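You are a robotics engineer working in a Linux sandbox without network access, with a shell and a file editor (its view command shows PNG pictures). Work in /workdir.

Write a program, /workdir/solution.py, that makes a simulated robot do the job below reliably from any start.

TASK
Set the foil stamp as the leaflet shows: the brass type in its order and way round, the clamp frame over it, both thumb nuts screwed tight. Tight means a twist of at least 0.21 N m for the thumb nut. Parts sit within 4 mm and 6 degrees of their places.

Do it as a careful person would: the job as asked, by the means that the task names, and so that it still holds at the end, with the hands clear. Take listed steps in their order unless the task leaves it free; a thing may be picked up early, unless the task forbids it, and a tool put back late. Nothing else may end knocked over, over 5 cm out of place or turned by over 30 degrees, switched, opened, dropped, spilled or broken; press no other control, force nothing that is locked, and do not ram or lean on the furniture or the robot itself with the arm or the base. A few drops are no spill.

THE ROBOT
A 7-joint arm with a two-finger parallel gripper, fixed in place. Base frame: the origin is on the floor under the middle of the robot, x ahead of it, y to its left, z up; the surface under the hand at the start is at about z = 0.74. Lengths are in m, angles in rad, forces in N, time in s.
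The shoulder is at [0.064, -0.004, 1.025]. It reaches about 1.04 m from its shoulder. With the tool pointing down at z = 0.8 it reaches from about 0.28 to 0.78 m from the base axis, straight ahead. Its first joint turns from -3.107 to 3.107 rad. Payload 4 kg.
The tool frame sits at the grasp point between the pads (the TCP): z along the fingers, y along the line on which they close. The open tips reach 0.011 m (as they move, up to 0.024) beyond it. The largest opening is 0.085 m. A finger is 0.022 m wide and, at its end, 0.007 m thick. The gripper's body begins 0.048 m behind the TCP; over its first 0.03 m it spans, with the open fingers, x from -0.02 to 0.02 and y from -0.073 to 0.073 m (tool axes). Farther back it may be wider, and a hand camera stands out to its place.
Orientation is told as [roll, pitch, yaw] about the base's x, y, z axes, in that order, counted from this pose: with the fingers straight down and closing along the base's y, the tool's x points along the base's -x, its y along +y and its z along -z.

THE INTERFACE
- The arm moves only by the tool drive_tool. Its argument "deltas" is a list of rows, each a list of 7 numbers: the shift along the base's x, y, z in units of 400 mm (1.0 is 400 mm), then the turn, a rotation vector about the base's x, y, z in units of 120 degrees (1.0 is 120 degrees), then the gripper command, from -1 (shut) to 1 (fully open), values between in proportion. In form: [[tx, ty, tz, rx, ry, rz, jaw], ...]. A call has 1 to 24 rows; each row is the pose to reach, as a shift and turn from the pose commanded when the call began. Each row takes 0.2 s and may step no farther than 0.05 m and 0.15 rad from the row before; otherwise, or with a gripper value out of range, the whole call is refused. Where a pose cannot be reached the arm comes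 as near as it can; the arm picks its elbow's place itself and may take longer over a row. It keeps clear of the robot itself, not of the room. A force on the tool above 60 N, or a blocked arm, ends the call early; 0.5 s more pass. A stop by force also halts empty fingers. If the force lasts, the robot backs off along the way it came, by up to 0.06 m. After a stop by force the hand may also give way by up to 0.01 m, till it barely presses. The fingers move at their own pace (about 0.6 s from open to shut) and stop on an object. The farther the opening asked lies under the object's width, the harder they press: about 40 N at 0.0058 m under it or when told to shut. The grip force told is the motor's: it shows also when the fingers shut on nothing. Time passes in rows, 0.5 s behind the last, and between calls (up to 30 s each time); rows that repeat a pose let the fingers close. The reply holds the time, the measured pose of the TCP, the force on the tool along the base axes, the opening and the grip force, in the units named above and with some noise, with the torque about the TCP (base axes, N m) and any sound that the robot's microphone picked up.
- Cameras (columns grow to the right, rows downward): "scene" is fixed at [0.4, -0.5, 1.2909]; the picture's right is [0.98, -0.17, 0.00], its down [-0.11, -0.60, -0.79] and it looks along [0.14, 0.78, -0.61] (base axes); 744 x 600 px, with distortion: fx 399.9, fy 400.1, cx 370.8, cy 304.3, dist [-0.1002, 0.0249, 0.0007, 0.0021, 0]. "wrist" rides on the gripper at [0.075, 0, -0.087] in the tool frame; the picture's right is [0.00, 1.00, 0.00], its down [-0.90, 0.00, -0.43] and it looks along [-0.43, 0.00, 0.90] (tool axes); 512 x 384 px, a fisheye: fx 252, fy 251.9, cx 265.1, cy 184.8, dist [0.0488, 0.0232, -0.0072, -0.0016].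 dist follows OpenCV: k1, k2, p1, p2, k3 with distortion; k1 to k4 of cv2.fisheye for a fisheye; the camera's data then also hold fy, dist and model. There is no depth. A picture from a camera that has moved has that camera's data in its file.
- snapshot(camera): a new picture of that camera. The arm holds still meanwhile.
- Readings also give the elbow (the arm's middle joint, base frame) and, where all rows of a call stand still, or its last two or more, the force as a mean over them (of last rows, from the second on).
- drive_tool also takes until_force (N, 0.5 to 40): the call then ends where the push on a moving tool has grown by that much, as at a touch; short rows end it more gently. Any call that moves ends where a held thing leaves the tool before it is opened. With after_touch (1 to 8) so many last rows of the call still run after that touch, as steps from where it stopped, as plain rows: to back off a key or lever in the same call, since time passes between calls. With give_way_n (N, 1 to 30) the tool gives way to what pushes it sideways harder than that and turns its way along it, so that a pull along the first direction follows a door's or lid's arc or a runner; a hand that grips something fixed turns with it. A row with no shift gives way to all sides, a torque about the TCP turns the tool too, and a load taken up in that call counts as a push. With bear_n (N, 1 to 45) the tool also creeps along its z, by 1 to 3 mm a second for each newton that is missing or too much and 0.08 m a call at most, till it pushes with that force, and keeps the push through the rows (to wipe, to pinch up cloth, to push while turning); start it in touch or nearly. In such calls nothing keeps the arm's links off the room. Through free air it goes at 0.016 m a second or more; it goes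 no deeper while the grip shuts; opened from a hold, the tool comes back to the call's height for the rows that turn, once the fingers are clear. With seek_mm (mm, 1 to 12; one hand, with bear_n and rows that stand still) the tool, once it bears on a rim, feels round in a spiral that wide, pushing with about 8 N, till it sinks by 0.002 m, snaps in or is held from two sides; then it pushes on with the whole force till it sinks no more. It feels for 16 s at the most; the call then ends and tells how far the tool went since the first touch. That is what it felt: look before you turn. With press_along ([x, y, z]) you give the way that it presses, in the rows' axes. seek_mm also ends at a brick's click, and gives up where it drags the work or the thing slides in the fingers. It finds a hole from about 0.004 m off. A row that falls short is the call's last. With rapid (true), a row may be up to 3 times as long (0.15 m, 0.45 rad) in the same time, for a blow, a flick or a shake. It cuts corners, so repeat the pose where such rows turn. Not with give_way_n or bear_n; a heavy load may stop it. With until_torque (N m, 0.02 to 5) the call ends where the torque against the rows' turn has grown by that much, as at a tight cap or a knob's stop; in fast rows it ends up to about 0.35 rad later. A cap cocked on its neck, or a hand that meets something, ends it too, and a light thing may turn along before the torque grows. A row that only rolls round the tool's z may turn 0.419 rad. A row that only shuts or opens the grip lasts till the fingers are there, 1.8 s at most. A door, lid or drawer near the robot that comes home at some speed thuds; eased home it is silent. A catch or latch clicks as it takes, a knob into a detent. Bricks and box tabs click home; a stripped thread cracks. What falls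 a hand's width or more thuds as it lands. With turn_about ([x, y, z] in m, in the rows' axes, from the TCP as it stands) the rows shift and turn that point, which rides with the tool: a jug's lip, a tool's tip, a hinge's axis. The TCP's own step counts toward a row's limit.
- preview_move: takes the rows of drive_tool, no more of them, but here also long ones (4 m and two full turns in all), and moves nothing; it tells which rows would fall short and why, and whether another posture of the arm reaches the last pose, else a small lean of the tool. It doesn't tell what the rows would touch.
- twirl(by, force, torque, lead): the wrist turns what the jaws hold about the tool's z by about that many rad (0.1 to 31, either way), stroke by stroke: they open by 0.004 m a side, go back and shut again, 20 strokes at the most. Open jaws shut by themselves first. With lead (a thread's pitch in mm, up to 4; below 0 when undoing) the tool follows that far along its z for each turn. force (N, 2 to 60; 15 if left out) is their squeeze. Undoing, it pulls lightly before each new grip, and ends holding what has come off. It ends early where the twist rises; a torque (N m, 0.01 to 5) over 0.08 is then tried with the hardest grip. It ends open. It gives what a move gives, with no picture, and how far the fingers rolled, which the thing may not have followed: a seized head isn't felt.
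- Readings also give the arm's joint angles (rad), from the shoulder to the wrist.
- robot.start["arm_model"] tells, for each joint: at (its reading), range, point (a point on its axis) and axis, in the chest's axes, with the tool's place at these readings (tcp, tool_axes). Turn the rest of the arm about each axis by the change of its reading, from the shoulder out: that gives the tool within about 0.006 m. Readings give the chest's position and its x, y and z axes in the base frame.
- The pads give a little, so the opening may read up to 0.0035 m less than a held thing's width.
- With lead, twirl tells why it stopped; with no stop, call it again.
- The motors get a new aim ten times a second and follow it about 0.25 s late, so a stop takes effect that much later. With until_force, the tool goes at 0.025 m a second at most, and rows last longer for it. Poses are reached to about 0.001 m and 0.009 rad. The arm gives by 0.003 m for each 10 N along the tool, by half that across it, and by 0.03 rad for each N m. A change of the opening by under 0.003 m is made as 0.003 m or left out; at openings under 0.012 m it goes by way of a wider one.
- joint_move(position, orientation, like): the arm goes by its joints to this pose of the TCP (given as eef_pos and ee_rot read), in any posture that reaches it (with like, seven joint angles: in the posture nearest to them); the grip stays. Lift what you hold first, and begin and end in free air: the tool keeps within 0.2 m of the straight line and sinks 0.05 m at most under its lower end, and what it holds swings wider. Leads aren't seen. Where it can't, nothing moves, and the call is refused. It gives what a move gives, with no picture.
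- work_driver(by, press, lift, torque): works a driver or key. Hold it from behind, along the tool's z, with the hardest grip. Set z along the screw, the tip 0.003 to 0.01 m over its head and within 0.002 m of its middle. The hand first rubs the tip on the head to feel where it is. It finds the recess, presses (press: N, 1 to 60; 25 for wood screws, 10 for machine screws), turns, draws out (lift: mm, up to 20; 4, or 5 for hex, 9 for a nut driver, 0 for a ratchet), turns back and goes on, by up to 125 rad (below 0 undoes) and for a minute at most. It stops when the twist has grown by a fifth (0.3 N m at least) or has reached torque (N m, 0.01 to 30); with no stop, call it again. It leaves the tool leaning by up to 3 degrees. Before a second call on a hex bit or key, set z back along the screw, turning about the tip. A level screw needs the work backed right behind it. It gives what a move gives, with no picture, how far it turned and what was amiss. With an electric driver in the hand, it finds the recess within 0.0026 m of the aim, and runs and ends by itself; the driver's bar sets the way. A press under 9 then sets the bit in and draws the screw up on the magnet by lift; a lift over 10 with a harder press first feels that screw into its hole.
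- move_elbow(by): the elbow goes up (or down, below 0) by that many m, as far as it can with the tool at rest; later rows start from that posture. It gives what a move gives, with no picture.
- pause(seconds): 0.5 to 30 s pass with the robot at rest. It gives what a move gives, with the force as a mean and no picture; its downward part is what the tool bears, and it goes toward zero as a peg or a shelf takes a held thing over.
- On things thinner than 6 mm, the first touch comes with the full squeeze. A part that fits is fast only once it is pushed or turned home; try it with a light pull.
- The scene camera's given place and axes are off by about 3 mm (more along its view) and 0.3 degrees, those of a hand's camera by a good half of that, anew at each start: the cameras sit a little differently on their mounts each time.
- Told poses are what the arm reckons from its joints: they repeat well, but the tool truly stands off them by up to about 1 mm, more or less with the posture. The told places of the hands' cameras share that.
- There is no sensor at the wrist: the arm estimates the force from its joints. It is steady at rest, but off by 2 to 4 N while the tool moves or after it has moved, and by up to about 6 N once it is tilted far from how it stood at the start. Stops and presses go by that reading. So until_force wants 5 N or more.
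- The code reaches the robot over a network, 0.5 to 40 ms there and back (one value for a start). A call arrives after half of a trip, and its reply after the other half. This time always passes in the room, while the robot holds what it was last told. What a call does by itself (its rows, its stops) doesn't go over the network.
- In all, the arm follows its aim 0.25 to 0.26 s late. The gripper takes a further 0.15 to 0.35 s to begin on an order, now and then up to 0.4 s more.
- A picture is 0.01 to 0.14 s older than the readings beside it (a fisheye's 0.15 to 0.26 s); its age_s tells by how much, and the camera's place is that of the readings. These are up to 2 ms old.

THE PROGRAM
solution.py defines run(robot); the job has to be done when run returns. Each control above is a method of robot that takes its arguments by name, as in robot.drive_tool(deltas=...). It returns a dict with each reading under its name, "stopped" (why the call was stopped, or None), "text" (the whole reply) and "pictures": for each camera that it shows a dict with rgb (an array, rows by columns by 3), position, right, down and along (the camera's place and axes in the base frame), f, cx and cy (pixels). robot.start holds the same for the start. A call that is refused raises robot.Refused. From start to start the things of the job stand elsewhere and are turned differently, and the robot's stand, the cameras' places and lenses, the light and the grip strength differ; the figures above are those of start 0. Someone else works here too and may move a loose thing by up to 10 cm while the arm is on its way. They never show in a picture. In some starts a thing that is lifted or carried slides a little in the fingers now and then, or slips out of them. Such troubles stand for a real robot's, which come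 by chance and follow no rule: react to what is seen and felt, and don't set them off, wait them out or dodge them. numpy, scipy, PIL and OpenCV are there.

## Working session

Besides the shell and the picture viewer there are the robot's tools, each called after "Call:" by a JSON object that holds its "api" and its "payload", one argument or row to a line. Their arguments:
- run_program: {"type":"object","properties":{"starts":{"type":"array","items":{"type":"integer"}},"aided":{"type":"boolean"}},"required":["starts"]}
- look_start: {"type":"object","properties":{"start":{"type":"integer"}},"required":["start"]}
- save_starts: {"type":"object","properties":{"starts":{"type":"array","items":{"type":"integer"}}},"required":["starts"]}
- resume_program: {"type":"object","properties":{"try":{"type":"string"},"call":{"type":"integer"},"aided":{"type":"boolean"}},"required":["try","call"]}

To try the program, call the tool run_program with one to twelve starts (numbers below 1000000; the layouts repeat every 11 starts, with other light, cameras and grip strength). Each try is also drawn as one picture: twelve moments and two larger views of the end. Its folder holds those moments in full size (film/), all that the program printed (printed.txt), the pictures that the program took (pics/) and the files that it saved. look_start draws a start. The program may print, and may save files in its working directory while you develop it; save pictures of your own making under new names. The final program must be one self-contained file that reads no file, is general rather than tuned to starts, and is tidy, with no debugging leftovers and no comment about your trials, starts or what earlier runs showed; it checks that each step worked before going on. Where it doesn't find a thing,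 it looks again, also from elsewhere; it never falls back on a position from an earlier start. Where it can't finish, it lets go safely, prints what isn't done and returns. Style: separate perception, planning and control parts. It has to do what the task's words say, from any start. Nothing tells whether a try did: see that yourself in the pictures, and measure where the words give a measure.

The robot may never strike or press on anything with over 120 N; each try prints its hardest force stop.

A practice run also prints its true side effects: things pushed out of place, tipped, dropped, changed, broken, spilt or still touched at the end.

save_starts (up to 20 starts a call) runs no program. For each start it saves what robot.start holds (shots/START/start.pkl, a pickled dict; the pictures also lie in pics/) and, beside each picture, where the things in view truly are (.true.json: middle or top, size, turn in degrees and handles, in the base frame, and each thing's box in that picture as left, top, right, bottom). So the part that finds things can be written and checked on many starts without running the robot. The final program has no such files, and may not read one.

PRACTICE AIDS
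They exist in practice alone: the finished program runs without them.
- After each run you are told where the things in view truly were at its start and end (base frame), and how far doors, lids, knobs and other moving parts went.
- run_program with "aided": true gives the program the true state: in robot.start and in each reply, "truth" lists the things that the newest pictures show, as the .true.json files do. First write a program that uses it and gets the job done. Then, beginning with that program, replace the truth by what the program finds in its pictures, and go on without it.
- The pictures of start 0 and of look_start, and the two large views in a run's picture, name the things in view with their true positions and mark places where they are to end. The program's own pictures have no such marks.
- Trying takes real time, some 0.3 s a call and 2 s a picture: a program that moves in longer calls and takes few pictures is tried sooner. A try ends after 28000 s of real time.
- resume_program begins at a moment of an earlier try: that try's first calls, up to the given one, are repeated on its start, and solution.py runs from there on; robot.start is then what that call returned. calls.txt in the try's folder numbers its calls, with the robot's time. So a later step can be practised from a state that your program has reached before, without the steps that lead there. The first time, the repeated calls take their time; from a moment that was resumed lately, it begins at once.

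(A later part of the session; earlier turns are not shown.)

```bash
cd /workdir && cat src/40_finding.py
```

```text
# ---- Finding things in a top view of the table -------------------------------------------------------

WORK_AREA = ((0.24, -0.68), (0.92, 0.68))


class TopView:
    """The pictures laid onto a level plane over the table, each point taken mostly from the steepest view."""

    def __init__(self, pictures, z, spacing=0.002, cover=()):
        eyes = np.array([picture.eye for picture in pictures])
        reach = 1.6 * (eyes[:, 2].max() - z)
        low, high = np.clip([eyes[:, :2].min(axis=0) - reach, eyes[:, :2].max(axis=0) + reach], *WORK_AREA)
        self.points, self.spacing = plane_grid(Pose((*(low + high) / 2, z)), *(high - low) / 2, spacing), spacing
        total, weights = np.zeros(self.points.shape), np.zeros(self.points.shape[:2])
        self.steepness = np.zeros_like(weights)
        for picture in pictures:
            steep = unit(picture.eye - self.points)[..., 2]
            seen = steep > 0.5
            seen[seen] = picture.sees(self.points[seen], 0.005, cover)
            weight = steep[seen] ** 40
            total[seen] += picture.sample(picture.logs, self.points)[seen] * weight[:, None]
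            weights[seen] += weight
            self.steepness = np.maximum(self.steepness, seen * steep)
        self.seen = weights > 0
        nearest = ndimage.distance_transform_edt(~self.seen, return_distances=False, return_indices=True)
        self.logs = (total / np.maximum(weights, 1e-30)[..., None])[tuple(nearest)]

    def at(self, image, points):
        index = np.round((np.asarray(points) - self.points[0, 0])[..., 1::-1] / self.spacing).astype(int)
        return image[tuple(np.clip(index, 0, np.array(image.shape[:2]) - 1).T)]

    def peaks(self, image, least, apart):
        """The local maxima of an image as points, the highest first."""
        found = (image == ndimage.maximum_filter(image, 7)) & (image > least)
        result = []
        for point in self.points[found][np.argsort(-image[found])]:
            if all(norm(point - other) > apart for other in result):
                result.append(point)
        return result


def outline_matches(view, shape, z, count, dark=False):
    """Level poses at which the shape's outline meets edges that run its way, with the shape darker if `dark`."""
    gradient = sum(way * ndimage.gaussian_filter(view.logs, (0.7, 0.7, 0), order)
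                   for way, order in ((1, (0, 1, 0)), (1j, (1, 0, 0))))
    edges, power = (gradient[..., 2], 1) if dark else ((gradient ** 2).sum(axis=2), 2)
    edges = edges / (np.abs(edges) + 0.06 ** power) * ndimage.binary_erosion(view.seen, iterations=2)
    size = [fft.next_fast_len(side + 20) for side in edges.shape]
    spectrum = fft.fft2(ndimage.gaussian_filter(edges, 0.8).astype(np.complex64), size)
    best, best_yaw = np.zeros(edges.shape), np.zeros(edges.shape)
    for yaw in np.arange(0, np.pi, 2 * view.spacing / np.abs(shape.points).max()):
        pose, template = flat_pose((0, 0, 0), yaw), np.zeros(size, np.complex64)
        index = np.round(pose(shape.points)[:, 1::-1] / view.spacing).astype(int)
        template[tuple(index.T)] = (pose(shape.tangents) @ (-1j, 1, 0)) ** power
        score = fft.ifft2(spectrum * fft.fft2(template).conj()).real[:len(best), :best.shape[1]]
        best_yaw[score > best], best = yaw, np.maximum(best, score)
    return [flat_pose((*p[:2], z), view.at(best_yaw, p)) for p in view.peaks(best, 0, 0.008)[:count]]


def colour_at(pictures, points):
    """Logarithms of the colour at points, from each picture that sees them."""
    return np.vstack([np.zeros((0, 3))] + [one.sample(one.logs, points[None])[0, one.sees(points)] for one in pictures])


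def find_mat(pictures):
    poses = [refine(MAT, pose, pictures, (10, 6, 3), ON_PLANE)
             for pose in outline_matches(TopView(pictures, MAT_Z, 0.005), MAT, MAT_Z, 3)]
    support, pose = best_of((edge_support(MAT, pose, pictures, blur=3), pose) for pose in poses)
    if support < 0.4:
        return None
    return Thing("mat", MAT, pose if pose.R[:, 1] @ pose.p > 0 else pose.stepped(HALF_TURN), True)


def stripe_redness(pose, pictures):
    """How much redder the middle of the holder's -y side is than its top."""
    stripe, top = (colour_at(pictures, pose(line((-0.04, y, z), (0.04, y, z), 0.004)[0])) @ (1, -1, 0)
                   for y, z in ((-HOLDER_SIZE[1] / 2 - 0.0005, 0.006), (-0.022, HOLDER_SIZE[2])))
    return np.percentile(stripe, 85) - np.median(top) if len(stripe) and len(top) else 0.0


def find_holder(pictures):
    found = []
    for pose in outline_matches(TopView(pictures, MAT_Z + HOLDER_SIZE[2], 0.003), HOLDER, MAT_Z, 8):
        pose = refine(HOLDER, pose, pictures, (5, 3, 2), ON_PLANE)
        redness, pose = best_of((stripe_redness(one, pictures), one) for one in (pose, pose.stepped(HALF_TURN)))
        found.append((edge_support(HOLDER, pose, pictures, blur=1.5) * (redness > 0.12), pose))
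    support, pose = best_of(found)
    return Thing("holder", HOLDER, pose, True) if support > 0.3 else None


def frame_contrast(pose, pictures):
    """How surely the frame is darker than what lies beside it and in its window, from -1 to 1, at its weakest part."""
    ends, bars = np.arange(0.090, 0.132, 0.006), np.arange(0, 0.078, 0.006)
    pairs = [[((x, 0.019), (x, 0.038)) for x in ends], [((x, 0.019), (x, 0.038)) for x in bars],
             [((0.131, y), (0.149, y)) for y in (0.008, 0.013, 0.018)]]
    scores = []
    for part, signs in itertools.product(pairs, itertools.product((1, -1), repeat=2)):
        on, beside = (pose(np.c_[points * signs, [FRAME_SIZE[2]] * len(points)]) for points in np.swapaxes(part, 0, 1))
        steps = [np.diff(one.sample(one.logs[..., 2], np.array([on, beside])), axis=0)[0, one.sees(on) & one.sees(beside)]
                 for one in pictures]
        if sum(map(len, steps)):
            scores.append(np.clip(np.concatenate(steps) / 0.25, -1, 1).mean())
    return float(np.mean(sorted(scores)[:4])) if scores else 0.0


def fit_frame(pictures, rough):
    """Quality and pose of the frame near a rough, level pose, which its shadow may have drawn aside."""
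    _, level = refine_around(FRAME, rough, pictures, np.linspace(-0.01, 0.01, 5), LEVEL)
    tipped = [refine(FRAME, level @ Pose(Y * y, turn(X * roll)), pictures, (6, 4, 3, 2, 1.5))
              for roll, y in itertools.product((0, -0.4, 0.4), (0, -0.005, 0.005))]
    support, pose = best_of((edge_support(FRAME, pose, pictures) - 0.05 * (pose is not level), pose)
                            for pose in [level] + tipped if pose is level or pose.tilt > 0.03)
    return support + frame_contrast(pose, pictures), pose


def find_frame(pictures):
    """The frame on its rests or the mat, else on the holder or on top of the types."""
    roughs = (rough for z in MAT_Z + np.array([0.006, 0.018, 0.032])
              for rough in outline_matches(TopView(pictures, z + FRAME_SIZE[2], 0.003), FRAME, z, 2, dark=True))
    quality, pose = 0.7, None
    for rough in roughs:
        quality, pose = best_of([(quality, pose), fit_frame(pictures, rough)])
        if quality > 1.15:
            break
    return pose and Thing("frame", FRAME, pose, quality > 0.85 and edge_support(FRAME, pose, pictures) > 0.55)


# ---- The small parts ---------------------------------------------------------------------------------

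def is_brass(logs):
    return logs[..., 1] - logs[..., 2] > 0.17


def brass_spots(view):
    """The middles of patches of brass that are about as large as a type."""
    brass = is_brass(view.logs) & view.seen
    labels, _ = ndimage.label(brass)
    brass &= (np.bincount(labels.ravel()) * view.spacing ** 2 < 0.005)[labels]
    brass = ndimage.binary_closing(brass, iterations=round(0.008 / view.spacing))
    return view.peaks(ndimage.gaussian_filter(brass * 1.0, 0.008 / view.spacing), 0.5, 0.022)


def hole_contrast(logs, spacing):
    """How much darker each spot of a top view is than an even, grey ring round it."""
    grey = ndimage.gaussian_filter(logs.mean(axis=2), 0.0012 / spacing)
    ring = np.array([np.roll(grey, np.round(heading(TAU * i / 10)[:2] * 0.008 / spacing).astype(int), (0, 1))
                     for i in range(10)])
    colourless = ndimage.uniform_filter(is_brass(logs) * 1.0, round(0.014 / spacing)) < 0.3
    return (ring.min(axis=0) - grey - 0.5 * np.ptp(ring, axis=0)) * colourless


def nut_spots(pictures):
    """Where dark holes show in the pictures, each with its contrast, the clearest first."""
    holes = []
    for picture in pictures:
        view = TopView([picture], MAT_Z + NUT_HEIGHT - 0.004)
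        contrast = hole_contrast(view.logs, view.spacing) * (view.steepness > 0.68)
        holes += [(view.at(contrast, spot), spot) for spot in view.peaks(contrast, 0.1, 0.022)]
    return sorted(holes, key=lambda hole: -hole[0])


def best_views(pictures, point, count=3):
    """The pictures that show the surroundings of a point best."""
    ring = point + np.array([heading(TAU * i / 8) * 0.013 for i in range(8)])
    clear = [picture for picture in pictures if picture.sees(ring, 0).all() and unit(picture.eye - point)[2] > 0.55]
    return sorted(clear, key=lambda picture: norm(picture.eye - point) / unit(picture.eye - point)[2])[:count]


@cache
def letter_template(letter):
    face = plane_grid(Pose(), TYPE_WIDTH[letter] / 2 - 0.001, BODY_LENGTH / 2, 0.001)
    return glyph_covers(letter, face.reshape(-1, 3)[:, :2]).reshape(face.shape[:2]).astype(np.float32)


def read_letter(pictures, spot, letters):
    """Guesses at the letter that faces upward near a spot, the best first: score, letter and the type's pose."""
    guesses = dict.fromkeys(letters, (-1.0, None, None))
    for lift, yaw in itertools.product((0, 0.004, 0.008, 0.016, 0.022, 0.031, 0.04), np.radians(np.arange(0, 360, 10))):
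        grid = plane_grid(flat_pose((*spot[:2], TABLE_Z + lift + TYPE_HEIGHT), yaw), 0.027, 0.027, 0.001)
        images = [picture.sample(picture.grey, grid) for picture in pictures]
        for letter in letters:
            template = letter_template(letter)
            score = sum(cv2.matchTemplate(image, template, cv2.TM_CCOEFF_NORMED) for image in images) / len(images)
            _, peak, _, (column, row) = cv2.minMaxLoc(score)
            if peak > guesses[letter][0]:
                face = grid[row + len(template) // 2, column + template.shape[1] // 2]
                guesses[letter] = peak, letter, flat_pose(face - Z * TYPE_HEIGHT, yaw)
    return sorted(guesses.values(), key=lambda guess: -guess[0])


def letter_match(letter, pose, pictures, if_hidden=0.0):
    """The correlation between a letter and what the pictures show on the face of a type at this pose."""
    template = letter_template(letter)
    grid = plane_grid(pose @ Pose(Z * TYPE_HEIGHT), template.shape[1] // 2 * 0.001, len(template) // 2 * 0.001, 0.001)
    scores = []
    for picture in pictures:
        seen = picture.sees(grid.reshape(-1, 3), 0)
        if seen.mean() > 0.6 and unit(pose.local(picture.eye) - Z * TYPE_HEIGHT)[2] > 0.5:
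            scores.append(np.corrcoef(picture.sample(picture.grey, grid).ravel()[seen], template.ravel()[seen])[0, 1])
    return float(np.mean(scores)) if scores else if_hidden


def resting(shape, rotation, spot, z):
    """The pose in which a shape with this rotation lies on a level surface with its middle over a spot."""
    return Pose(np.r_[spot[:2] - (rotation @ shape.centre)[:2], z - (shape.hull @ rotation[2]).min()], rotation)


def silhouette(shape, pose, picture):
    drawn = np.zeros(picture.grey.shape, np.uint8)
    for one in shape.boxes:
        corners = picture.project(pose(list(itertools.product(*one.T))))
        cv2.fillConvexPoly(drawn, cv2.convexHull(np.round(8 * corners).astype(np.int32)), 1, shift=3)
    return drawn


class BrassPatch:
    """The patch of brass round a spot in a picture, leaving out what shows of the things that cover."""

    def __init__(self, picture, spot, cover):
        covered = sum((silhouette(thing.shape, thing.pose, picture) for thing in cover), np.zeros(picture.grey.shape))
        self.picture, self.clear = picture, ~ndimage.binary_dilation(covered, iterations=3)
        labels, _ = ndimage.label(is_brass(picture.logs) & self.clear)
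        columns, rows = picture.project(plane_grid(Pose(spot), 0.012, 0.012, 0.002)).astype(int).reshape(-1, 2).T
        near = labels[rows.clip(0, len(labels) - 1), columns.clip(0, labels.shape[1] - 1)]
        self.mask = (labels == max(np.bincount(near, near > 0).argmax(), 1)).astype(np.uint8)

    def overlap(self, shape, pose):
        """Intersection over union of the patch and a shape's silhouette."""
        drawn = silhouette(shape, pose, self.picture) & self.clear
        return np.count_nonzero(drawn & self.mask) / max(np.count_nonzero(drawn | self.mask), 1)


@dataclass
class Ground:
    """The height of the surface at a spot, whether nothing is near that a part could lean on, and the parts fitted."""
    z: float
    even: bool
    fitted: list


def leaning(pose, height, angles):
    """The pose itself, and tipped to all sides about the point at this height on its axis."""
    leans = [Z * 0] + [heading(TAU * i / 8) * angle for angle in angles for i in range(8)]
    return [pose @ Pose(Z * height, turn(lean)) @ Pose(-Z * height) for lean in leans]


def stood_level(shape, pose, pictures, ground):
    """The pose made exact if the thing stands flat on the table or the mat."""
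    z = ground.z if ground.even else min((TABLE_Z, MAT_Z), key=lambda level: abs(level - pose.p[2]))
    if not ground.even and (pose.tilt > (0.2 if shape is NUT else 0.13) or abs(pose.p[2] - z) > 0.004):
        return pose
    return refine(shape, flat_pose((*pose.p[:2], z), pose.yaw), pictures, (3, 2, 1.5), ON_PLANE)


def fit_blank(pictures, spot, letters, ground):
    """Fit a type whose letter does not show, by its silhouette. On uneven ground it may lie any way up."""
    patches = [BrassPatch(picture, spot, ground.fitted) for picture in pictures]
    around = np.vstack([plane_grid(Pose((*spot[:2], ground.z + z)), 0.03, 0.03, 0.002) for z in np.arange(-0.02, 0.07, 0.002)])
    inside = np.prod([patch.picture.sample(patch.mask, around) for patch in patches], axis=0)
    middle = np.average(around, (0, 1), inside + 1e-9)

    def overlap(shape, pose):
        return np.mean([patch.overlap(shape, pose) for patch in patches])

    def fit(shape, start):
        pose = refine(shape, start, pictures, (6, 4, 3, 2, 2))
        return overlap(shape, pose) * edge_support(shape, pose, pictures), (shape, pose)

    shapes = [BLANKS[letter] for letter in sorted(letters, key=TYPE_WIDTH.get)]
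    middling, random = shapes[len(shapes) // 2], np.random.default_rng(0)
    starts = [resting(middling, turn(Z * TAU * i / 30) @ turn(lie), middle, ground.z)
              for i in range(30) for lies in TYPE_LIES for lie in lies[::2]]
    if not ground.even:
        starts += [Pose(middle - R @ middling.centre, R) for R in Rotation.random(800, random).as_matrix()]
< truncated lines 275-293 >
..._support(TYPES[letter], pose, pictures)
            fits.append((quality, (letter, pose)))
    _, (letter, pose) = best_of(fits)
    if letter_match(letter, pose, pictures) < 0.78:
        return fit_blank(pictures, spot, letters, ground)
    return Thing(letter, TYPES[letter], stood_level(TYPES[letter], pose, pictures, ground), True)


def fit_nut(pictures, guess, ground):
    """Fit a nut near a guess: round its dark hole, either way up, level or leaning; or standing on its rim."""
    def holes():
        for z in TABLE_Z + NUT_HEIGHT + np.arange(0, 0.044, 0.004):
            grid = plane_grid(Pose((*guess.centre[:2], z)), 0.022, 0.022, 0.001)
            contrast = sum(hole_contrast(picture.sample(picture.logs, grid), 0.001) for picture in pictures)[8:-8, 8:-8]
            yield contrast.max(), grid[8:-8, 8:-8].reshape(-1, 3)[contrast.argmax()]

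    _, hole = best_of(holes())
    angles = [] if ground.even else [0.35, 0.7]
    starts = leaning(Pose(hole - Z * NUT_HEIGHT), NUT_HEIGHT, angles) + leaning(Pose(hole, turn(X * np.pi)), 0, angles)
    if guess.is_on_side:
        starts += [guess.pose.shifted((x, y, 0)) for x, y in itertools.product((-0.004, 0, 0.004), repeat=2)]
    poses = [refine(NUT, start, pictures, (4, 3, 2, 2), FREE if np.sin(start.tilt) > 0.01 else LEVEL) for start in starts]
    quality, pose = best_of((edge_support(NUT, pose, pictures) - 0.05 * (np.sin(pose.tilt) > 0.01), pose) for pose in poses)
    return Thing("nut", NUT, stood_level(NUT, pose, pictures, ground) if pose.tilt < 1 else pose, quality > 0.48)


class HeldPart:
    """A part between the pads, and the tool's pose in its axes.

    One picture hardly tells how far away a part is. So the first one only tells where across the pads it was
    gripped, and later ones how far it has slid down them, unless any other movement explains a picture far better.
    """

    def __init__(self, thing, hold, width):
        self.thing, self.hold, self.width = thing, hold, width
        self.seen = False

    def fit(self, picture, slack, across=0.0, down=0.0, swing=0.0):
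        """Support and pose of a fit. Its slack and the movement that it starts from are in the pads' axes."""
        shape, pads = self.thing.shape, self.hold @ Pose(Z * 0.018)
        start = picture.tool @ Pose((across, 0, 0.018 + down), turn(Y * swing)) @ pads.inverse()
        pose = refine(shape, start, [picture], (5, 3, 2, 1.5), slack, axes=pads)
        return edge_support(shape, pose, [picture]), pose

    def update(self, picture):
        """Follow the part in a picture. Returns it as it is now, or None if it does not show."""
        swing = 0.05 if self.thing.shape is FRAME else 1e-5
        if self.seen:
            support, pose = best_of(self.fit(picture, (1e-6, 0.003, 0.005, 1e-5, swing, 0.01), down=down)
                                    for down in (0, 0.003, 0.006))
        else:
            support, pose = self.fit(picture, (0.003, 0.003, 1e-6, 1e-5, 1e-5, 0.01))
        if support < 0.6:
            starts = itertools.product((-0.006, -0.003, 0, 0.003, 0.006), (0, 0.005), (-0.3, -0.1, 0.1, 0.3))
            fits = [self.fit(picture, (0.002, 0.0003, 0.002, 0.004, 0.05, 0.004), *start) for start in starts]
            support, pose = max(fits + [(support, pose)], key=lambda fit: fit[0] + 0.15 * (fit[1] is pose))
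        if support < 0.35:
            return None
        self.hold, self.seen = pose.inverse() @ picture.tool, True
        return Thing(self.thing.name, self.thing.shape, pose)


# ---- What is known of the table ----------------------------------------------------------------------

class Scene:
    """The mat and the holder, the parts that lie about, and the parts fitted, by their poses on the holder."""

    def __init__(self):
        self.mat, self.holder = Thing("mat", MAT, Pose()), Thing("holder", HOLDER, Pose())
        self.loose, self.fitted, self.frame_rests = [], [], []
        self.frame_home = None

    @property
    def fitted_things(self):
        return [Thing(part.name, part.shape, self.holder.pose @ part.pose) for part in self.fitted]

    @property
    def things(self):
        return [self.mat, self.holder] + self.frame_rests + self.frames + self.small_parts + self.fitted_things

    @property
    def unset_letters(self):
        return [letter for letter in WORD if not self.has(letter)]

    def has(self, name):
        return any(part.name == name for part in self.fitted)

    def nut_on(self, stud):
        return next((part for part in self.fitted if part.name == "nut" and part.pose.p[0] * stud > 0), None)

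    def beyond_mat(self, point):
        """How far a point lies outside the mat's outline, below zero on the mat."""
        return (np.abs(self.mat.pose.local(point)[..., :2]) - np.array(MAT_SIZE[:2]) / 2).max(axis=-1)

    def ground(self, point):
        beyond = self.beyond_mat(point)
        near = any(thing.covers(point, 0.026) for thing in [self.holder] + self.frame_rests + self.frames)
        return Ground(MAT_Z if beyond < 0 else TABLE_Z, not near and not -0.006 < beyond < 0.028, self.fitted_things)

    @property
    def frames(self):
        return [thing for thing in self.loose if thing.name == "frame"]

    @property
    def small_parts(self):
        """The loose types and nuts, without the spots in which repeated looks showed none."""
        return [thing for thing in self.loose if thing.name != "frame" and (thing.sure or thing.looks < 3)]

    def likeliest(self, name):
        """The loose part that is most likely the one with this name."""
        known = [thing for thing in self.loose if thing.name == name and (thing.sure or thing.looks < 3)]
        if known or name not in WORD:
            return min(known, key=lambda thing: (not thing.sure, thing.looks), default=None)
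        unread = [thing for thing in self.small_parts if thing.name == "brass" or thing.name in WORD and not thing.sure]
        return min(unread, key=lambda thing: (thing.name != "brass", not thing.sure, thing.looks), default=None)

    def in_the_way(self):
        """A loose part that lies on the holder."""
        lying = [thing for thing in self.frames if self.holder.covers(thing.pose(FRAME.hull), 0).any()]
        lying += [thing for thing in self.small_parts[::-1] if self.holder.covers(thing.centre, 0.002)]
        return next(iter(lying), None)

    def neighbours(self, thing):
        """The other small parts that the hand might meet at a thing, the nearest first."""
        def distance(other):
            return norm((thing.pose(thing.shape.hull) - other.centre)[:, :2]).min()

        return sorted((other for other in self.small_parts if other is not thing and distance(other) < 0.06), key=distance)

    # ---- Reading pictures ----------------------------------------------------------------------------

    def find_fixtures(self, pictures):
        mat, holder = find_mat(pictures), find_holder(pictures)
        if mat is None or holder is None:
            return False
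        self.mat.pose, self.holder.pose = mat.pose, holder.pose
        return True

    def calibrate(self, camera, pictures):
        calibrate(camera, self.holder, pictures, self.fitted_things)
        return self.track_holder(pictures)

    def find_frame(self, pictures):
        self.loose = [thing for thing in self.loose if thing.name != "frame"]
        frame = None if self.has("frame") else find_frame(pictures)
        if frame is None:
            return
        self.loose.append(frame)
        if self.frame_home is None and frame.sure:
            self.frame_home = frame.pose
            self.frame_rests = [Thing("rest", REST, frame.pose @ Pose(X * x)) for x in (-REST_X, REST_X)]

    def is_taken(self, spot, radius, skip=None):
        """Whether a type or nut other than the one to skip is known near a spot."""
        return any(thing is not skip and thing.name != "frame" and norm((thing.centre - spot)[:2]) < radius
                   for thing in self.loose + self.fitted_things)

    def could_be_new(self, kind, spot):
        """Whether a spot lies in the work area and is not explained by something already known."""
        if self.beyond_mat(spot) > 0.24 or self.mat.pose.local(spot)[1] > MAT_SIZE[1] / 2 + 0.02:
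            return False
        holed = [thing for thing in self.things if thing.name in ("frame", "holder") and kind == "nut"]
        if any(norm(np.abs(thing.pose.local(spot)[:2]) - (STUD_X, 0)) < 0.012 for thing in holed):
            return False
        return not self.is_taken(spot, 0.021) and (kind == "nut" or bool(self.unset_letters))

    def update(self, pictures):
        """Forget the small parts that the pictures show to be gone, and note those that are new."""
        view = TopView(pictures, MAT_Z + TYPE_HEIGHT / 2, cover=self.fitted_things)
        spots = [("brass", spot) for spot in brass_spots(view)]
        spots += [("nut", spot) for contrast, spot in nut_spots(pictures)
                  if contrast > 0.45 or not self.holder.covers(spot, 0.015)]
        in_sight = ndimage.minimum_filter(view.steepness, 15, mode="constant") > 0.78

        def is_gone(thing):
            if thing.name == "frame" or thing.name == "nut" and thing.is_on_side or not view.at(in_sight, thing.centre):
                return False
            return not any((kind == "nut") == (thing.name == "nut") and norm((spot - thing.centre)[:2]) < 0.016
                           for kind, spot in spots)

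        self.loose = [thing for thing in self.loose if not is_gone(thing)]
        for kind, spot in spots:
            views = best_views(pictures, spot, 1)
            if views and self.could_be_new(kind, spot):
                self.loose.append(self.first_guess(kind, spot, views))

    def first_guess(self, kind, spot, pictures):
        standing = Pose((*spot[:2], self.ground(spot).z))
        if kind == "nut":
            return Thing("nut", NUT, standing)
        score, letter, pose = read_letter(pictures, spot, self.unset_letters)[0]
        if score < 0.65:
            return Thing("brass", BLANKS["heart"], standing)
        return Thing(letter, TYPES[letter], Pose(standing.p + (pose.p - spot) * (0.5, 0.5, 0), pose.R))

    def inspect(self, target, pictures):
        """Fit a loose part, and the small parts round it, to close pictures of it."""
        if target.name == "frame":
            self.find_frame(pictures)
            for frame in self.frames:
                frame.looks = target.looks + 1
            return
        self.update(pictures)
        near = [thing for thing in self.small_parts if norm((thing.centre - target.centre)[:2]) < 0.065]
        target.looks += 1
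        for thing in near:
            views = best_views(pictures, thing.centre, 4)
            if len(views) < 2:
                continue
            if thing.name == "nut":
                fit = fit_nut(views, thing, self.ground(thing.centre))
            else:
                fit = fit_type(views, thing.centre, self.unset_letters or WORD, self.ground(thing.centre))
            thing.name, thing.sure = fit.name, fit.sure
            if fit.sure:
                thing.shape, thing.pose = fit.shape, fit.pose
                if self.is_taken(fit.centre, 0.012, thing):
                    self.loose.remove(thing)

    def confirm(self, thing, picture):
        """Check and refine the pose of a loose part from just above it. Less is asked once it has been seen there twice."""
        slack = ON_PLANE if thing.pose.tilt < 0.01 else (0.0005, 0.0005, 0.0005, 0.01, 0.01, 0.01)
        pose, strict = refine(thing.shape, thing.pose, [picture], (4, 3, 2, 1.5), slack), thing.looks < 2
        thing.sure = edge_support(thing.shape, pose, [picture]) > (0.55 if strict else 0.4)
        if thing.sure and strict and thing.name in WORD:
            thing.sure = letter_match(thing.name, pose, [picture], if_hidden=1.0) > 0.5
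        if thing.sure and strict and thing.name == "frame":
            thing.sure = frame_contrast(pose, [picture]) > 0.3
        if thing.sure:
            thing.pose = pose
        return thing.sure

    def track_holder(self, pictures, held=()):
        """Follow small movements of the holder. Tells whether it is still there."""
        cover = list(held) + self.frames + self.small_parts + self.fitted_things
        pose = refine(HOLDER, self.holder.pose, pictures, (5, 3, 2, 1.5), ON_PLANE, cover)
        support, step = edge_support(HOLDER, pose, pictures, cover), self.holder.pose.step_to(pose)
        if held:
            # A held part hides most of the few edges that tell the holder's place along the row.
            step[0] = np.clip(step[0], -0.0004, 0.0004)
        elif support < 0.75:
            support, pose = refine_around(HOLDER, pose, pictures, (-0.005, 0, 0.005), ON_PLANE, cover)
            step = self.holder.pose.step_to(pose)
        self.holder.sure = support > 0.6
        if self.holder.sure:
            self.holder.pose = self.holder.pose.stepped(step)
        return self.holder.sure

    def add_fitted(self, thing, place):
        self.loose.remove(thing)
        self.fitted.append(Thing(thing.name, thing.shape, place))

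    def take_back(self, parts):
        """Count parts as loose again."""
        self.fitted = [part for part in self.fitted if part not in parts]
        self.loose += [Thing(part.name, part.shape, self.holder.pose @ part.pose) for part in parts]

    def measure_fitted(self, part, pictures):
        """Whether a type or the frame sits in its place."""
        others = self.fitted_things
        expected = others.pop(self.fitted.index(part)).pose
        pose = refine(part.shape, expected, pictures, (4, 3, 2, 1.5), ALONG_ROW if len(pictures) > 1 else ON_PLANE, others)
        if part.name == "frame":
            seen = edge_support(FRAME, pose, pictures, others) > 0.6
        else:
            seen, expected = letter_match(part.name, pose, pictures) > 0.7, self.holder.pose @ type_place(part.name)
        step = expected.step_to(pose)
        if not seen or norm(step[:3]) > (0.0032 if part.name == WORD[-1] else 0.0025) or norm(step[3:]) > 0.08:
            return False
        part.pose = flat_pose((*self.holder.pose.local(pose.p)[:2], part.pose.p[2]), part.pose.yaw)
        return True

    def measure_nut(self, stud, pictures):
        """Whether the nut on a stud is down on the frame. If it is not on the stud at all, it counts as loose."""
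        nut = self.nut_on(stud)
        poses = [refine(NUT, self.holder.pose @ Pose((stud, 0, z)), pictures, (4, 3, 2, 1.5), LEVEL)
                 for z in np.arange(NUT_SEAT, STUD_TOP, 0.003)]
        support, pose = best_of((edge_support(NUT, pose, pictures), pose) for pose in poses)
        x, y, z = self.holder.pose.local(pose.p)
        if support < 0.35 or np.hypot(x - stud, y) > 0.003 or z > NUT_START + 0.002:
            self.take_back([nut])
            return False
        nut.pose = Pose((stud, 0, max(z, NUT_SEAT)))
        return z < NUT_SEAT + 0.0015
```

```bash
cd /workdir && sed -n 268,298p src/40_finding.py; cat src/50_planning.py
```

```text
    shapes = [BLANKS[letter] for letter in sorted(letters, key=TYPE_WIDTH.get)]
    middling, random = shapes[len(shapes) // 2], np.random.default_rng(0)
    starts = [resting(middling, turn(Z * TAU * i / 30) @ turn(lie), middle, ground.z)
              for i in range(30) for lies in TYPE_LIES for lie in lies[::2]]
    if not ground.even:
        starts += [Pose(middle - R @ middling.centre, R) for R in Rotation.random(800, random).as_matrix()]
    starts.sort(key=lambda start: -overlap(middling, start))
    fits = [fit(middling, start) for start in starts[:12 if ground.even else 48]]
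    for _ in range(6):
        fits = sorted(fits, key=lambda fit: -fit[0])[:5]
        if fits[0][0] < 0.55:
            fits += [fit(random.choice(shapes), pose.stepped(random.normal(0, [0.003] * 3 + [0.12] * 3)))
                     for _, (_, pose) in 8 * fits]
    _, (_, rough) = best_of(fits)
    quality, (shape, pose) = best_of(fit(shape, rough) for shape in shapes)
    return Thing("brass", shape, pose, quality > 0.45 and pose.tilt > 0.5)


def fit_type(pictures, spot, letters, ground):
    """Fit a type near a spot: by its letter if that faces upward, else by its silhouette."""
    fits = []
    for _, letter, guess in read_letter(pictures, spot, letters)[:2]:
        for start in leaning(guess, TYPE_HEIGHT, [] if ground.even else [0.3]):
            pose = refine(TYPES[letter], start, pictures, (4, 3, 2, 2))
            quality = letter_match(letter, pose, pictures) + edge_support(TYPES[letter], pose, pictures)
            fits.append((quality, (letter, pose)))
    _, (letter, pose) = best_of(fits)
    if letter_match(letter, pose, pictures) < 0.78:
        return fit_blank(pictures, spot, letters, ground)
    return Thing(letter, TYPES[letter], stood_level(TYPES[letter], pose, pictures, ground), True)
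# ======================================================================================================
# Planning
# ======================================================================================================

TRAVEL_Z = 0.83
HOVER = 0.038
MOST_LEAN = 0.96
PLAY = 0.012


def tool_rotation(yaw, pitch=0.0, lean=(0, 0, 0)):
    return turn(lean) @ turn(Z * yaw) @ turn(Y * pitch) @ TOOL_DOWN


# Rounds of tool poses from which the camera sees the whole work area.
SURVEYS = [[Pose((x, y, z), tool_rotation(quarters * np.pi / 2, pitch)) for y, quarters in stops]
           for x, z, pitch, stops in ((0.52, 0.98, 0.2, ((0.36, -1), (0.12, -1), (0.12, 1), (-0.12, 1), (-0.36, 1))),
                                      (0.58, 0.98, 0.0, ((0.30, 2), (0.10, 2), (-0.10, 2), (-0.30, 2))),
                                      (0.42, 0.95, 0.3, ((0.30, 1), (0.0, 1), (0.0, -1), (-0.30, -1))))]


class Kinematics:
    """The arm with its elbow straight above the line from shoulder to wrist."""

    def __init__(self, start):
        model, chest = start["arm_model"], np.array(start["chest position"])
        points = np.array(model["point"]) + chest
        self.shoulder = np.r_[points[0, :2], points[1, 2]]
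        self.upper, self.fore = norm(points[3] - points[1]), norm(points[5] - points[3])
        self.hand = norm(model["tcp"] + chest - points[5])

    def posture(self, tool):
        along = tool.R[:, 2]
        wrist = tool.p - self.hand * along - self.shoulder
        azimuth = np.arctan2(wrist[1], wrist[0])
        elbow = np.arccos(np.clip((wrist @ wrist - self.upper ** 2 - self.fore ** 2) / (2 * self.upper * self.fore), -1, 1))
        lift = angle_between(wrist, Z) - np.arctan2(self.fore * np.sin(elbow), self.upper + self.fore * np.cos(elbow))
        elbow_axis = heading(azimuth + np.pi / 2)
        forearm = turn(elbow_axis * (lift + elbow)) @ Z
        wrist_axis = unit(np.cross(forearm, along))
        return np.array([azimuth, lift, 0, elbow, angle_about(-forearm, elbow_axis, wrist_axis),
                         angle_between(forearm, along), angle_about(-along, -wrist_axis, tool.R[:, 1])])

    def ease(self, tool):
        """How far the joints stay from their limits and from stretched postures; below zero is out of reach."""
        _, _, _, elbow, twist, bend, roll = self.posture(tool)
        return min(elbow - 0.3, 2.47 - elbow, 2.2 - abs(twist), bend - 0.1, 1.92 - bend, 2.7 - abs(roll))

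    def outward(self, point):
        return unit((point - self.shoulder) * (1, 1, 0))

    def home(self, point):
        """An easy pose high above the table, on the way to a point."""
        outward = self.outward(point)
        return Pose((*(self.shoulder + 0.5 * outward)[:2], 0.9), tool_rotation(np.arctan2(outward[1], outward[0]) + np.pi))

    def swing(self, start, joints, end, stride):
        """Poses from one to another in a straight line, turning the way round that the last joint can go."""
        ends = []
        for tool, angles in ((start, joints), (end, self.posture(end))):
            level = Pose(tool.p, tool.R @ TOOL_DOWN)
            roll = angles[6] + np.pi + self.posture(tool)[0]
            ends.append(np.r_[tool.p, turn_onto(Z, level.R[:, 2]), roll + wrap(level.yaw - roll)])
        change = ends[1] - ends[0]
        rows = int(max(norm(change[:3]) / stride, (norm(change[3:6]) + abs(change[6])) / 0.125)) + 1
        return [Pose(v[:3], turn(v[3:6]) @ turn(Z * v[6]) @ TOOL_DOWN) for v in np.linspace(*ends, rows + 1)[1:]]


def straight(start, end, stride):
    """Poses from one to another in a straight line with the shortest turn."""
    step = start.step_to(end)
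    rows = int(max(norm(step[:3]) / stride, norm(step[3:]) / 0.125)) + 1
    return [start.stepped(step * (i + 1) / rows) for i in range(rows)]


def viewpoint(mount, target, distance, yaw, pitch=0.0, lean=(0, 0, 0)):
    """The tool pose from which the camera looks straight at a point."""
    rotation = tool_rotation(yaw, pitch, lean)
    return Pose(target - rotation @ mount(Z * distance), rotation)


@dataclass
class Grasp:
    """The tool's pose in the axes of the thing it holds, the width between the pads, and the opening before."""
    hold: Pose
    width: float
    opening: float

    def taken(self, thing, miss):
        """The thing once the fingers have closed, `miss` off the aim. They centre it between them."""
        return HeldPart(thing, self.hold @ Pose(miss * (1, 0, 1)), self.width)


def make_grasp(tip, closing, along, width, play=PLAY):
    """A grasp with the finger tips at `tip` and the fingers pointing `along`."""
    return Grasp(Pose(tip - along * tip_reach(width), np.c_[np.cross(closing, along), closing, along]), width, width + play)


@cache
def hand_points(opening):
    return np.vstack([box_edge_points(one, 0.007) for one in hand_boxes(opening)])


def hand_gap(tool, opening, thing):
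    """The distance between the hand and a thing."""
    boxes, points = hand_boxes(opening), thing.pose.local(tool(hand_points(opening)))
    points = points[(np.abs(points - thing.shape.centre) < thing.shape.size / 2 + 0.02).all(axis=1)]
    hull = tool.local(thing.pose(thing.shape.hull))
    return min(box_distance(points, thing.shape.boxes).min(initial=0.02),
               box_distance(hull[norm(hull) < 0.17], boxes).min(initial=0.02))


def frame_grasps(y, width):
    """Grasps across the frame, or across one of its side bars. The roomiest one takes hold deepest."""
    choices = ((0, -0.002, 0.014), (0, 0.002, 0.011), (0.025, 0.002, 0.008), (-0.025, 0.002, 0.008))
    return [make_grasp(np.array([x, y, z]), side * Y, -Z, width, play) for side in (1, -1) for x, z, play in choices]


def bar_grasps():
    """Grasps of the frame with one finger in its window."""
    return [grasp for side in (1, -1) for grasp in frame_grasps(side * FRAME_BAR_Y, FRAME_BAR)]


def corner_grasps():
    """Grasps across the corners of a side bar, for a frame that leans with this bar on the mat."""
    grasps = []
    for y, side, roll in itertools.product((FRAME_BAR_Y, -FRAME_BAR_Y), (1, -1), (0.2, 0.3, 0.4, 0.5)):
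        _, closing, up = turn(X * roll * np.sign(y)).T
        width = np.abs(closing) @ (0, FRAME_BAR, FRAME_SIZE[2])
        grasps.append(make_grasp((0, y, FRAME_SIZE[2] / 2) - 0.0012 * up, side * closing, -up, width, 0.009))
    return grasps


@cache
def direct_grasps(name):
    """The grasps with which a part can go straight to its place."""
    if name == "frame":
        return frame_grasps(0, FRAME_SIZE[1])
    if name == "nut":
        return [make_grasp(Z * 0.003, heading(TAU * i / 12), -Z, 2 * NUT_RADIUS) for i in range(12)]
    if name not in WORD:
        return []
    # The pads stay behind the side of the type that meets its neighbour.
    tip = np.array([min(0, TYPE_WIDTH[name] / 2 - FINGER_HALF_WIDTH - 0.0015), 0, 0.0085])
    return [make_grasp(tip, side * Y, -Z, BODY_LENGTH, play) for side in (1, -1) for play in (PLAY, 0.008)]


@cache
def nut_grasps():
    """Grasps across a nut from every side. The fingers' lower corner stays off the surface that it may lie on."""
    grasps = []
    for i, lean, depth in itertools.product(range(12), np.radians(range(-180, 180, 9)), (0.005, 0.002)):
        closing = heading(TAU * i / 12)
        along = turn(closing * lean) @ -Z
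        back = 0.0016 + FINGER_HALF_WIDTH * norm(along[:2]) - depth
        tip = NUT.centre + (*0.008 * along[:2], -back * np.sign(along[2]))
        grasps.append((depth, make_grasp(tip, closing, along, 2 * NUT_RADIUS)))
    return grasps


@cache
def type_grasps(shape):
    """Grasps of a type from every side that leave the rest of it clear."""
    axes = ((Y, -Z, BODY_LENGTH, (0.002, 0.004, 0.0065)), (X, -Z, shape.size[0], [0.002]), (Z, X, TYPE_HEIGHT, [0.001]))
    thing, grasps = Thing("", shape, Pose()), []
    for side, (closing, way, width, raises), lean, depth in itertools.product(
            (1, -1), axes, np.radians(range(-180, 180, 9)), (0.005, 0.002, -0.001)):
        along = turn(side * closing * lean) @ way
        for raised in raises:
            grasp = make_grasp(shape.centre + along * depth + Z * raised, side * closing, along, width)
            if all(hand_gap(back_off(grasp.hold, back), width + 0.004, thing) > 0.0012 for back in (0, 0.01, 0.02)):
                grasps.append((depth, grasp))
                break
    return grasps


def all_grasps(shape):
    """The grasps of a small part, each with how deep it takes hold."""
    return nut_grasps() if shape is NUT else type_grasps(shape)


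def lies_of(shape):
    return NUT_LIES if shape is NUT else TYPE_LIES


def back_off(tool, distance):
    return tool.shifted(-distance * tool.R[:, 2])


def nearest_way_round(pose, like):
    """A pose of a thing that looks alike turned half round, the way round that takes the least turning."""
    return pose if pose.R[:, 0] @ like.R[:, 0] > 0 else pose.stepped(HALF_TURN)


def lean_of(tool):
    return angle_between(tool.R[:, 2], -Z)


def setting_down(grasp, lie):
    """The held thing's rotation when it is let go in a lie. It is left tipped a little if the hand has to lean far."""
    way = turn_onto(turn(lie) @ grasp.hold.R[:, 2], -Z)
    tipped = np.clip(norm(way) - 0.65, 0, 0.3)
    return turn(unit(way) * tipped) @ turn(lie) if norm(way) - tipped < MOST_LEAN else None


@cache
def onward_grasps(shape, stage):
    """The grasps that take a lying part one turn nearer to standing."""
    return [grasp for depth, grasp in all_grasps(shape)
            if depth > 0 and any(setting_down(grasp, lie) is not None for lie in lies_of(shape)[stage - 1])]


class Planner:
    """Chooses viewpoints, grasps and resting places that the arm reaches without touching anything else."""

    def __init__(self, kinematics, camera, scene):
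        self.kinematics, self.camera, self.scene = kinematics, camera, scene

    def ease(self, tool):
        """The arm's ease at a pose and on the way to it."""
        hover = back_off(tool, HOVER)
        return min(self.kinematics.ease(pose.shifted(Z * lift)) for pose in (tool, hover)
                   for lift in (0, max(0, TRAVEL_Z - pose.p[2])))

    def clearance(self, tool, opening, skip=None):
        """The hand's distance from the table, the leaflet that leans behind the mat, and all things but one."""
        points = tool(hand_points(opening))
        x, y, z = self.scene.mat.pose.local(points).T
        leaflet = np.maximum((MAT_SIZE[1] / 2 + 0.008 - y) * 0.82 + (z + MAT_SIZE[2]) * 0.57, np.abs(x) - 0.29)
        near = [thing for thing in self.scene.things
                if thing is not skip and norm(thing.centre - tool.p) < 0.15 + norm(thing.shape.size) / 2]
        return min([points[:, 2].min() - TABLE_Z, leaflet.min()] + [hand_gap(tool, opening, thing) for thing in near])

    def view(self, point, roll, distance):
        """A pose for a close picture of a point, with the hand rolled about so far from the outward direction."""
        outward = self.kinematics.outward(point)
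        for spin, far, lean in itertools.product((0, 0.4, -0.4, 0.8, -0.8), (0, 0.04), (0, 0.12, -0.12, 0.24, 0.36, 0.48)):
            tool = viewpoint(self.camera.mount, point, distance + far, np.arctan2(outward[1], outward[0]) + roll + spin,
                             lean=lean * np.cross(outward, Z))
            if self.ease(tool) > 0.08 and self.clearance(tool, MAX_OPENING) > 0.012:
                return tool
        return None

    def views(self, point, distance, skew, joints):
        """Poses for close pictures of a point from three sides, the nearest first."""
        rolls = np.array([0.5, 1.0, 1.5]) * np.pi + skew
        tools = [self.view(point, roll, distance) for roll in (rolls if joints[6] < 0 else rolls[::-1])]
        return [tool for tool in tools if tool is not None]

    def holder_views(self):
        """Poses that show the holder from all sides, to calibrate the camera."""
        holder = self.scene.holder.pose
        outward = self.kinematics.outward(holder.p)
        stations = ((-1, 0, 0, 0.06), (-1, 0.3, -0.05, -0.04), (2, 0, -0.04, 0), (1, 0.3, -0.05, 0.04), (1, 0, 0, -0.06),
                    (0.4, -0.4, -0.04, 0))
        around = flat_pose(holder.p + Z * 0.01, np.arctan2(*(holder.R[1::-1, 1] * np.sign(holder.R[:, 1] @ outward))))
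        tools = [viewpoint(self.camera.mount, around((x, y, 0)), 0.16, around.yaw + quarters * np.pi / 2, pitch)
                 for quarters, pitch, x, y in stations]
        return [tool for tool in tools if self.ease(tool) > 0.05]

    def row_views(self):
        """Poses that show the row of types from both ends."""
        holder = self.scene.holder.pose
        return [viewpoint(self.camera.mount, holder((x, 0, 0.02)), 0.17, holder.yaw + (x < 0) * np.pi) for x in (-0.01, 0.01)]

    def entry(self, letter):
        """Where on the holder a type is lowered in, clear of its neighbour."""
        edge = min([POCKET_LENGTH / 2] + [part.pose.p[0] - TYPE_WIDTH[part.name] / 2 for part in self.scene.fitted])
        if letter == WORD[-1]:
            return Pose(((edge - POCKET_LENGTH / 2) / 2, 0, POCKET_FLOOR))
        return Pose((min(edge - TYPE_WIDTH[letter] / 2, type_place(letter).p[0]) - 0.0015, 0, POCKET_FLOOR))

    def can_place(self, tool, held):
        return self.ease(tool) > 0 and self.clearance(tool, held.width) > 0.0008

    def frame_place(self, held):
        """Where the frame is let go: where it or the finger tips meet the holder."""
        overhang = max(0, -held.hold(Z * tip_reach(held.width))[2])
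        return self.scene.holder.pose.inverse() @ nearest_way_round(
            self.scene.holder.pose @ Pose(Z * (HOLDER_SIZE[2] + overhang)), held.thing.pose)

    def nut_place(self, stud, held):
        """Where a nut meets the thread, with the camera over the row."""
        return flat_pose((stud, 0, NUT_START), angle_about(Z, held.hold.R[:, 0], -stud * X))

    def nut_grip(self, stud):
        """The tool's pose for turning the nut on a stud."""
        holder, nut = self.scene.holder.pose, self.scene.nut_on(stud).pose
        return Pose(holder(nut(Z * (0.003 + tip_reach(2 * NUT_RADIUS)))), tool_rotation(holder.yaw))

    def nut_regrip(self, stud, tool):
        """The tool upright and at the right height again after a turn, which has centred it on the nut."""
        return Pose((*tool.p[:2], self.nut_grip(stud).p[2]), tool_rotation(Pose(R=tool.R @ TOOL_DOWN).yaw))

    def spare_place(self, held, near):
        """Where to put down a held part: the frame on its rests, a small part upright on the mat if possible."""
        if held.thing.name == "frame":
            return nearest_way_round(self.scene.frame_home or held.thing.pose, held.thing.pose)
        grasps = [(0, Grasp(held.hold, held.width, held.width + PLAY))]
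        _, rest = self.best_rest(held.thing.shape, grasps, near) or (None, held.thing.pose)
        return rest

    def merit(self, grasp, pose, skip):
        """How safely the hand can be at a grasp of a thing at this pose; zero if it cannot."""
        tool = pose @ grasp.hold
        ease = self.ease(tool) if lean_of(tool) < MOST_LEAN else 0
        if ease <= 0:
            return 0
        clear = min(self.clearance(tool, grasp.opening, skip), self.clearance(back_off(tool, 0.02), grasp.opening, skip))
        if clear < 0.0018 or self.clearance(tool, grasp.width, skip) < 0.0005:
            return 0
        return min(clear / 0.005, 1) + min(ease / 0.4, 1) + 30 * (grasp.opening - grasp.width)

    def best_grasp(self, thing, grasps):
        merit, grasp = best_of((self.merit(grasp, thing.pose, thing), grasp) for grasp in grasps)
        return grasp if merit > 0 else None

    def direct_grasp(self, thing):
        return self.best_grasp(thing, direct_grasps(thing.name))

    def free_spots(self, near, skip):
        """Places on the mat with room round them and within easy reach, the best first."""
        spots = plane_grid(self.scene.mat.pose, MAT_SIZE[0] / 2 - 0.04, MAT_SIZE[1] / 2 - 0.04, 0.02).reshape(-1, 3)
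        room = np.min([box_distance(thing.pose.local(spots + Z * 0.006), thing.shape.boxes)
                       for thing in self.scene.things[1:] if thing is not skip], axis=0)
        reach = norm((spots - self.kinematics.shoulder)[:, :2])
        cost = 8 * np.maximum(0.06 - room, 0) + 3 * np.maximum(reach - 0.56, 0) + 0.4 * norm(spots - near)
        return [spots[i] for i in np.argsort(cost) if room[i] > 0.034]

    def rest_merit(self, shape, grasp, rest, lying, stage, skip):
        """How safely a thing can be let go at `rest` and, if it then does not stand, be taken up again from `lying`."""
        merit = self.merit(grasp, rest, skip)
        if merit > 0 and stage:
            return min(merit, max(self.merit(onward, lying, skip) for onward in onward_grasps(shape, stage)))
        return merit

    def best_rest(self, shape, scored_grasps, near, skip=None):
        """One of the grasps and a free place that leave a thing upright or, failing that, nearest to it."""
        spots, yaws = self.free_spots(near, skip)[:12:3], [turn(Z * TAU * i / 12) for i in range(12)]
        for stage, lies in enumerate(lies_of(shape)):
            ways = [(score - lean_of(Pose(R=turn(lie) @ grasp.hold.R)) ** 2, grasp, lie)
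                    for score, grasp in scored_grasps for lie in lies if setting_down(grasp, lie) is not None]
            for (_, grasp, lie), spot in itertools.product(sorted(ways, key=lambda way: -way[0])[:16], spots):
                rests = [[resting(shape, yaw @ rotation, spot, MAT_Z) for rotation in (setting_down(grasp, lie), turn(lie))]
                         for yaw in yaws]
                merit, rest = best_of((self.rest_merit(shape, grasp, *pair, stage, skip), pair[0]) for pair in rests)
                if merit > 0:
                    return grasp, rest
        return None

    def restaging(self, thing):
        """A grasp of a loose part and a better place for it."""
        if thing.name == "frame":
            grasp = (self.direct_grasp(thing) or self.best_grasp(thing, bar_grasps())
                     or self.best_grasp(thing, corner_grasps()))
            return grasp and (grasp, self.spare_place(grasp.taken(thing, Z * 0), thing.centre))
        picks = []
        for depth, grasp in all_grasps(thing.shape):
            merit = self.merit(grasp, thing.pose, thing)
            if merit > 0:
                picks.append((merit + 150 * depth - lean_of(thing.pose @ grasp.hold) ** 2, grasp))
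        return self.best_rest(thing.shape, picks, thing.centre, thing)
```

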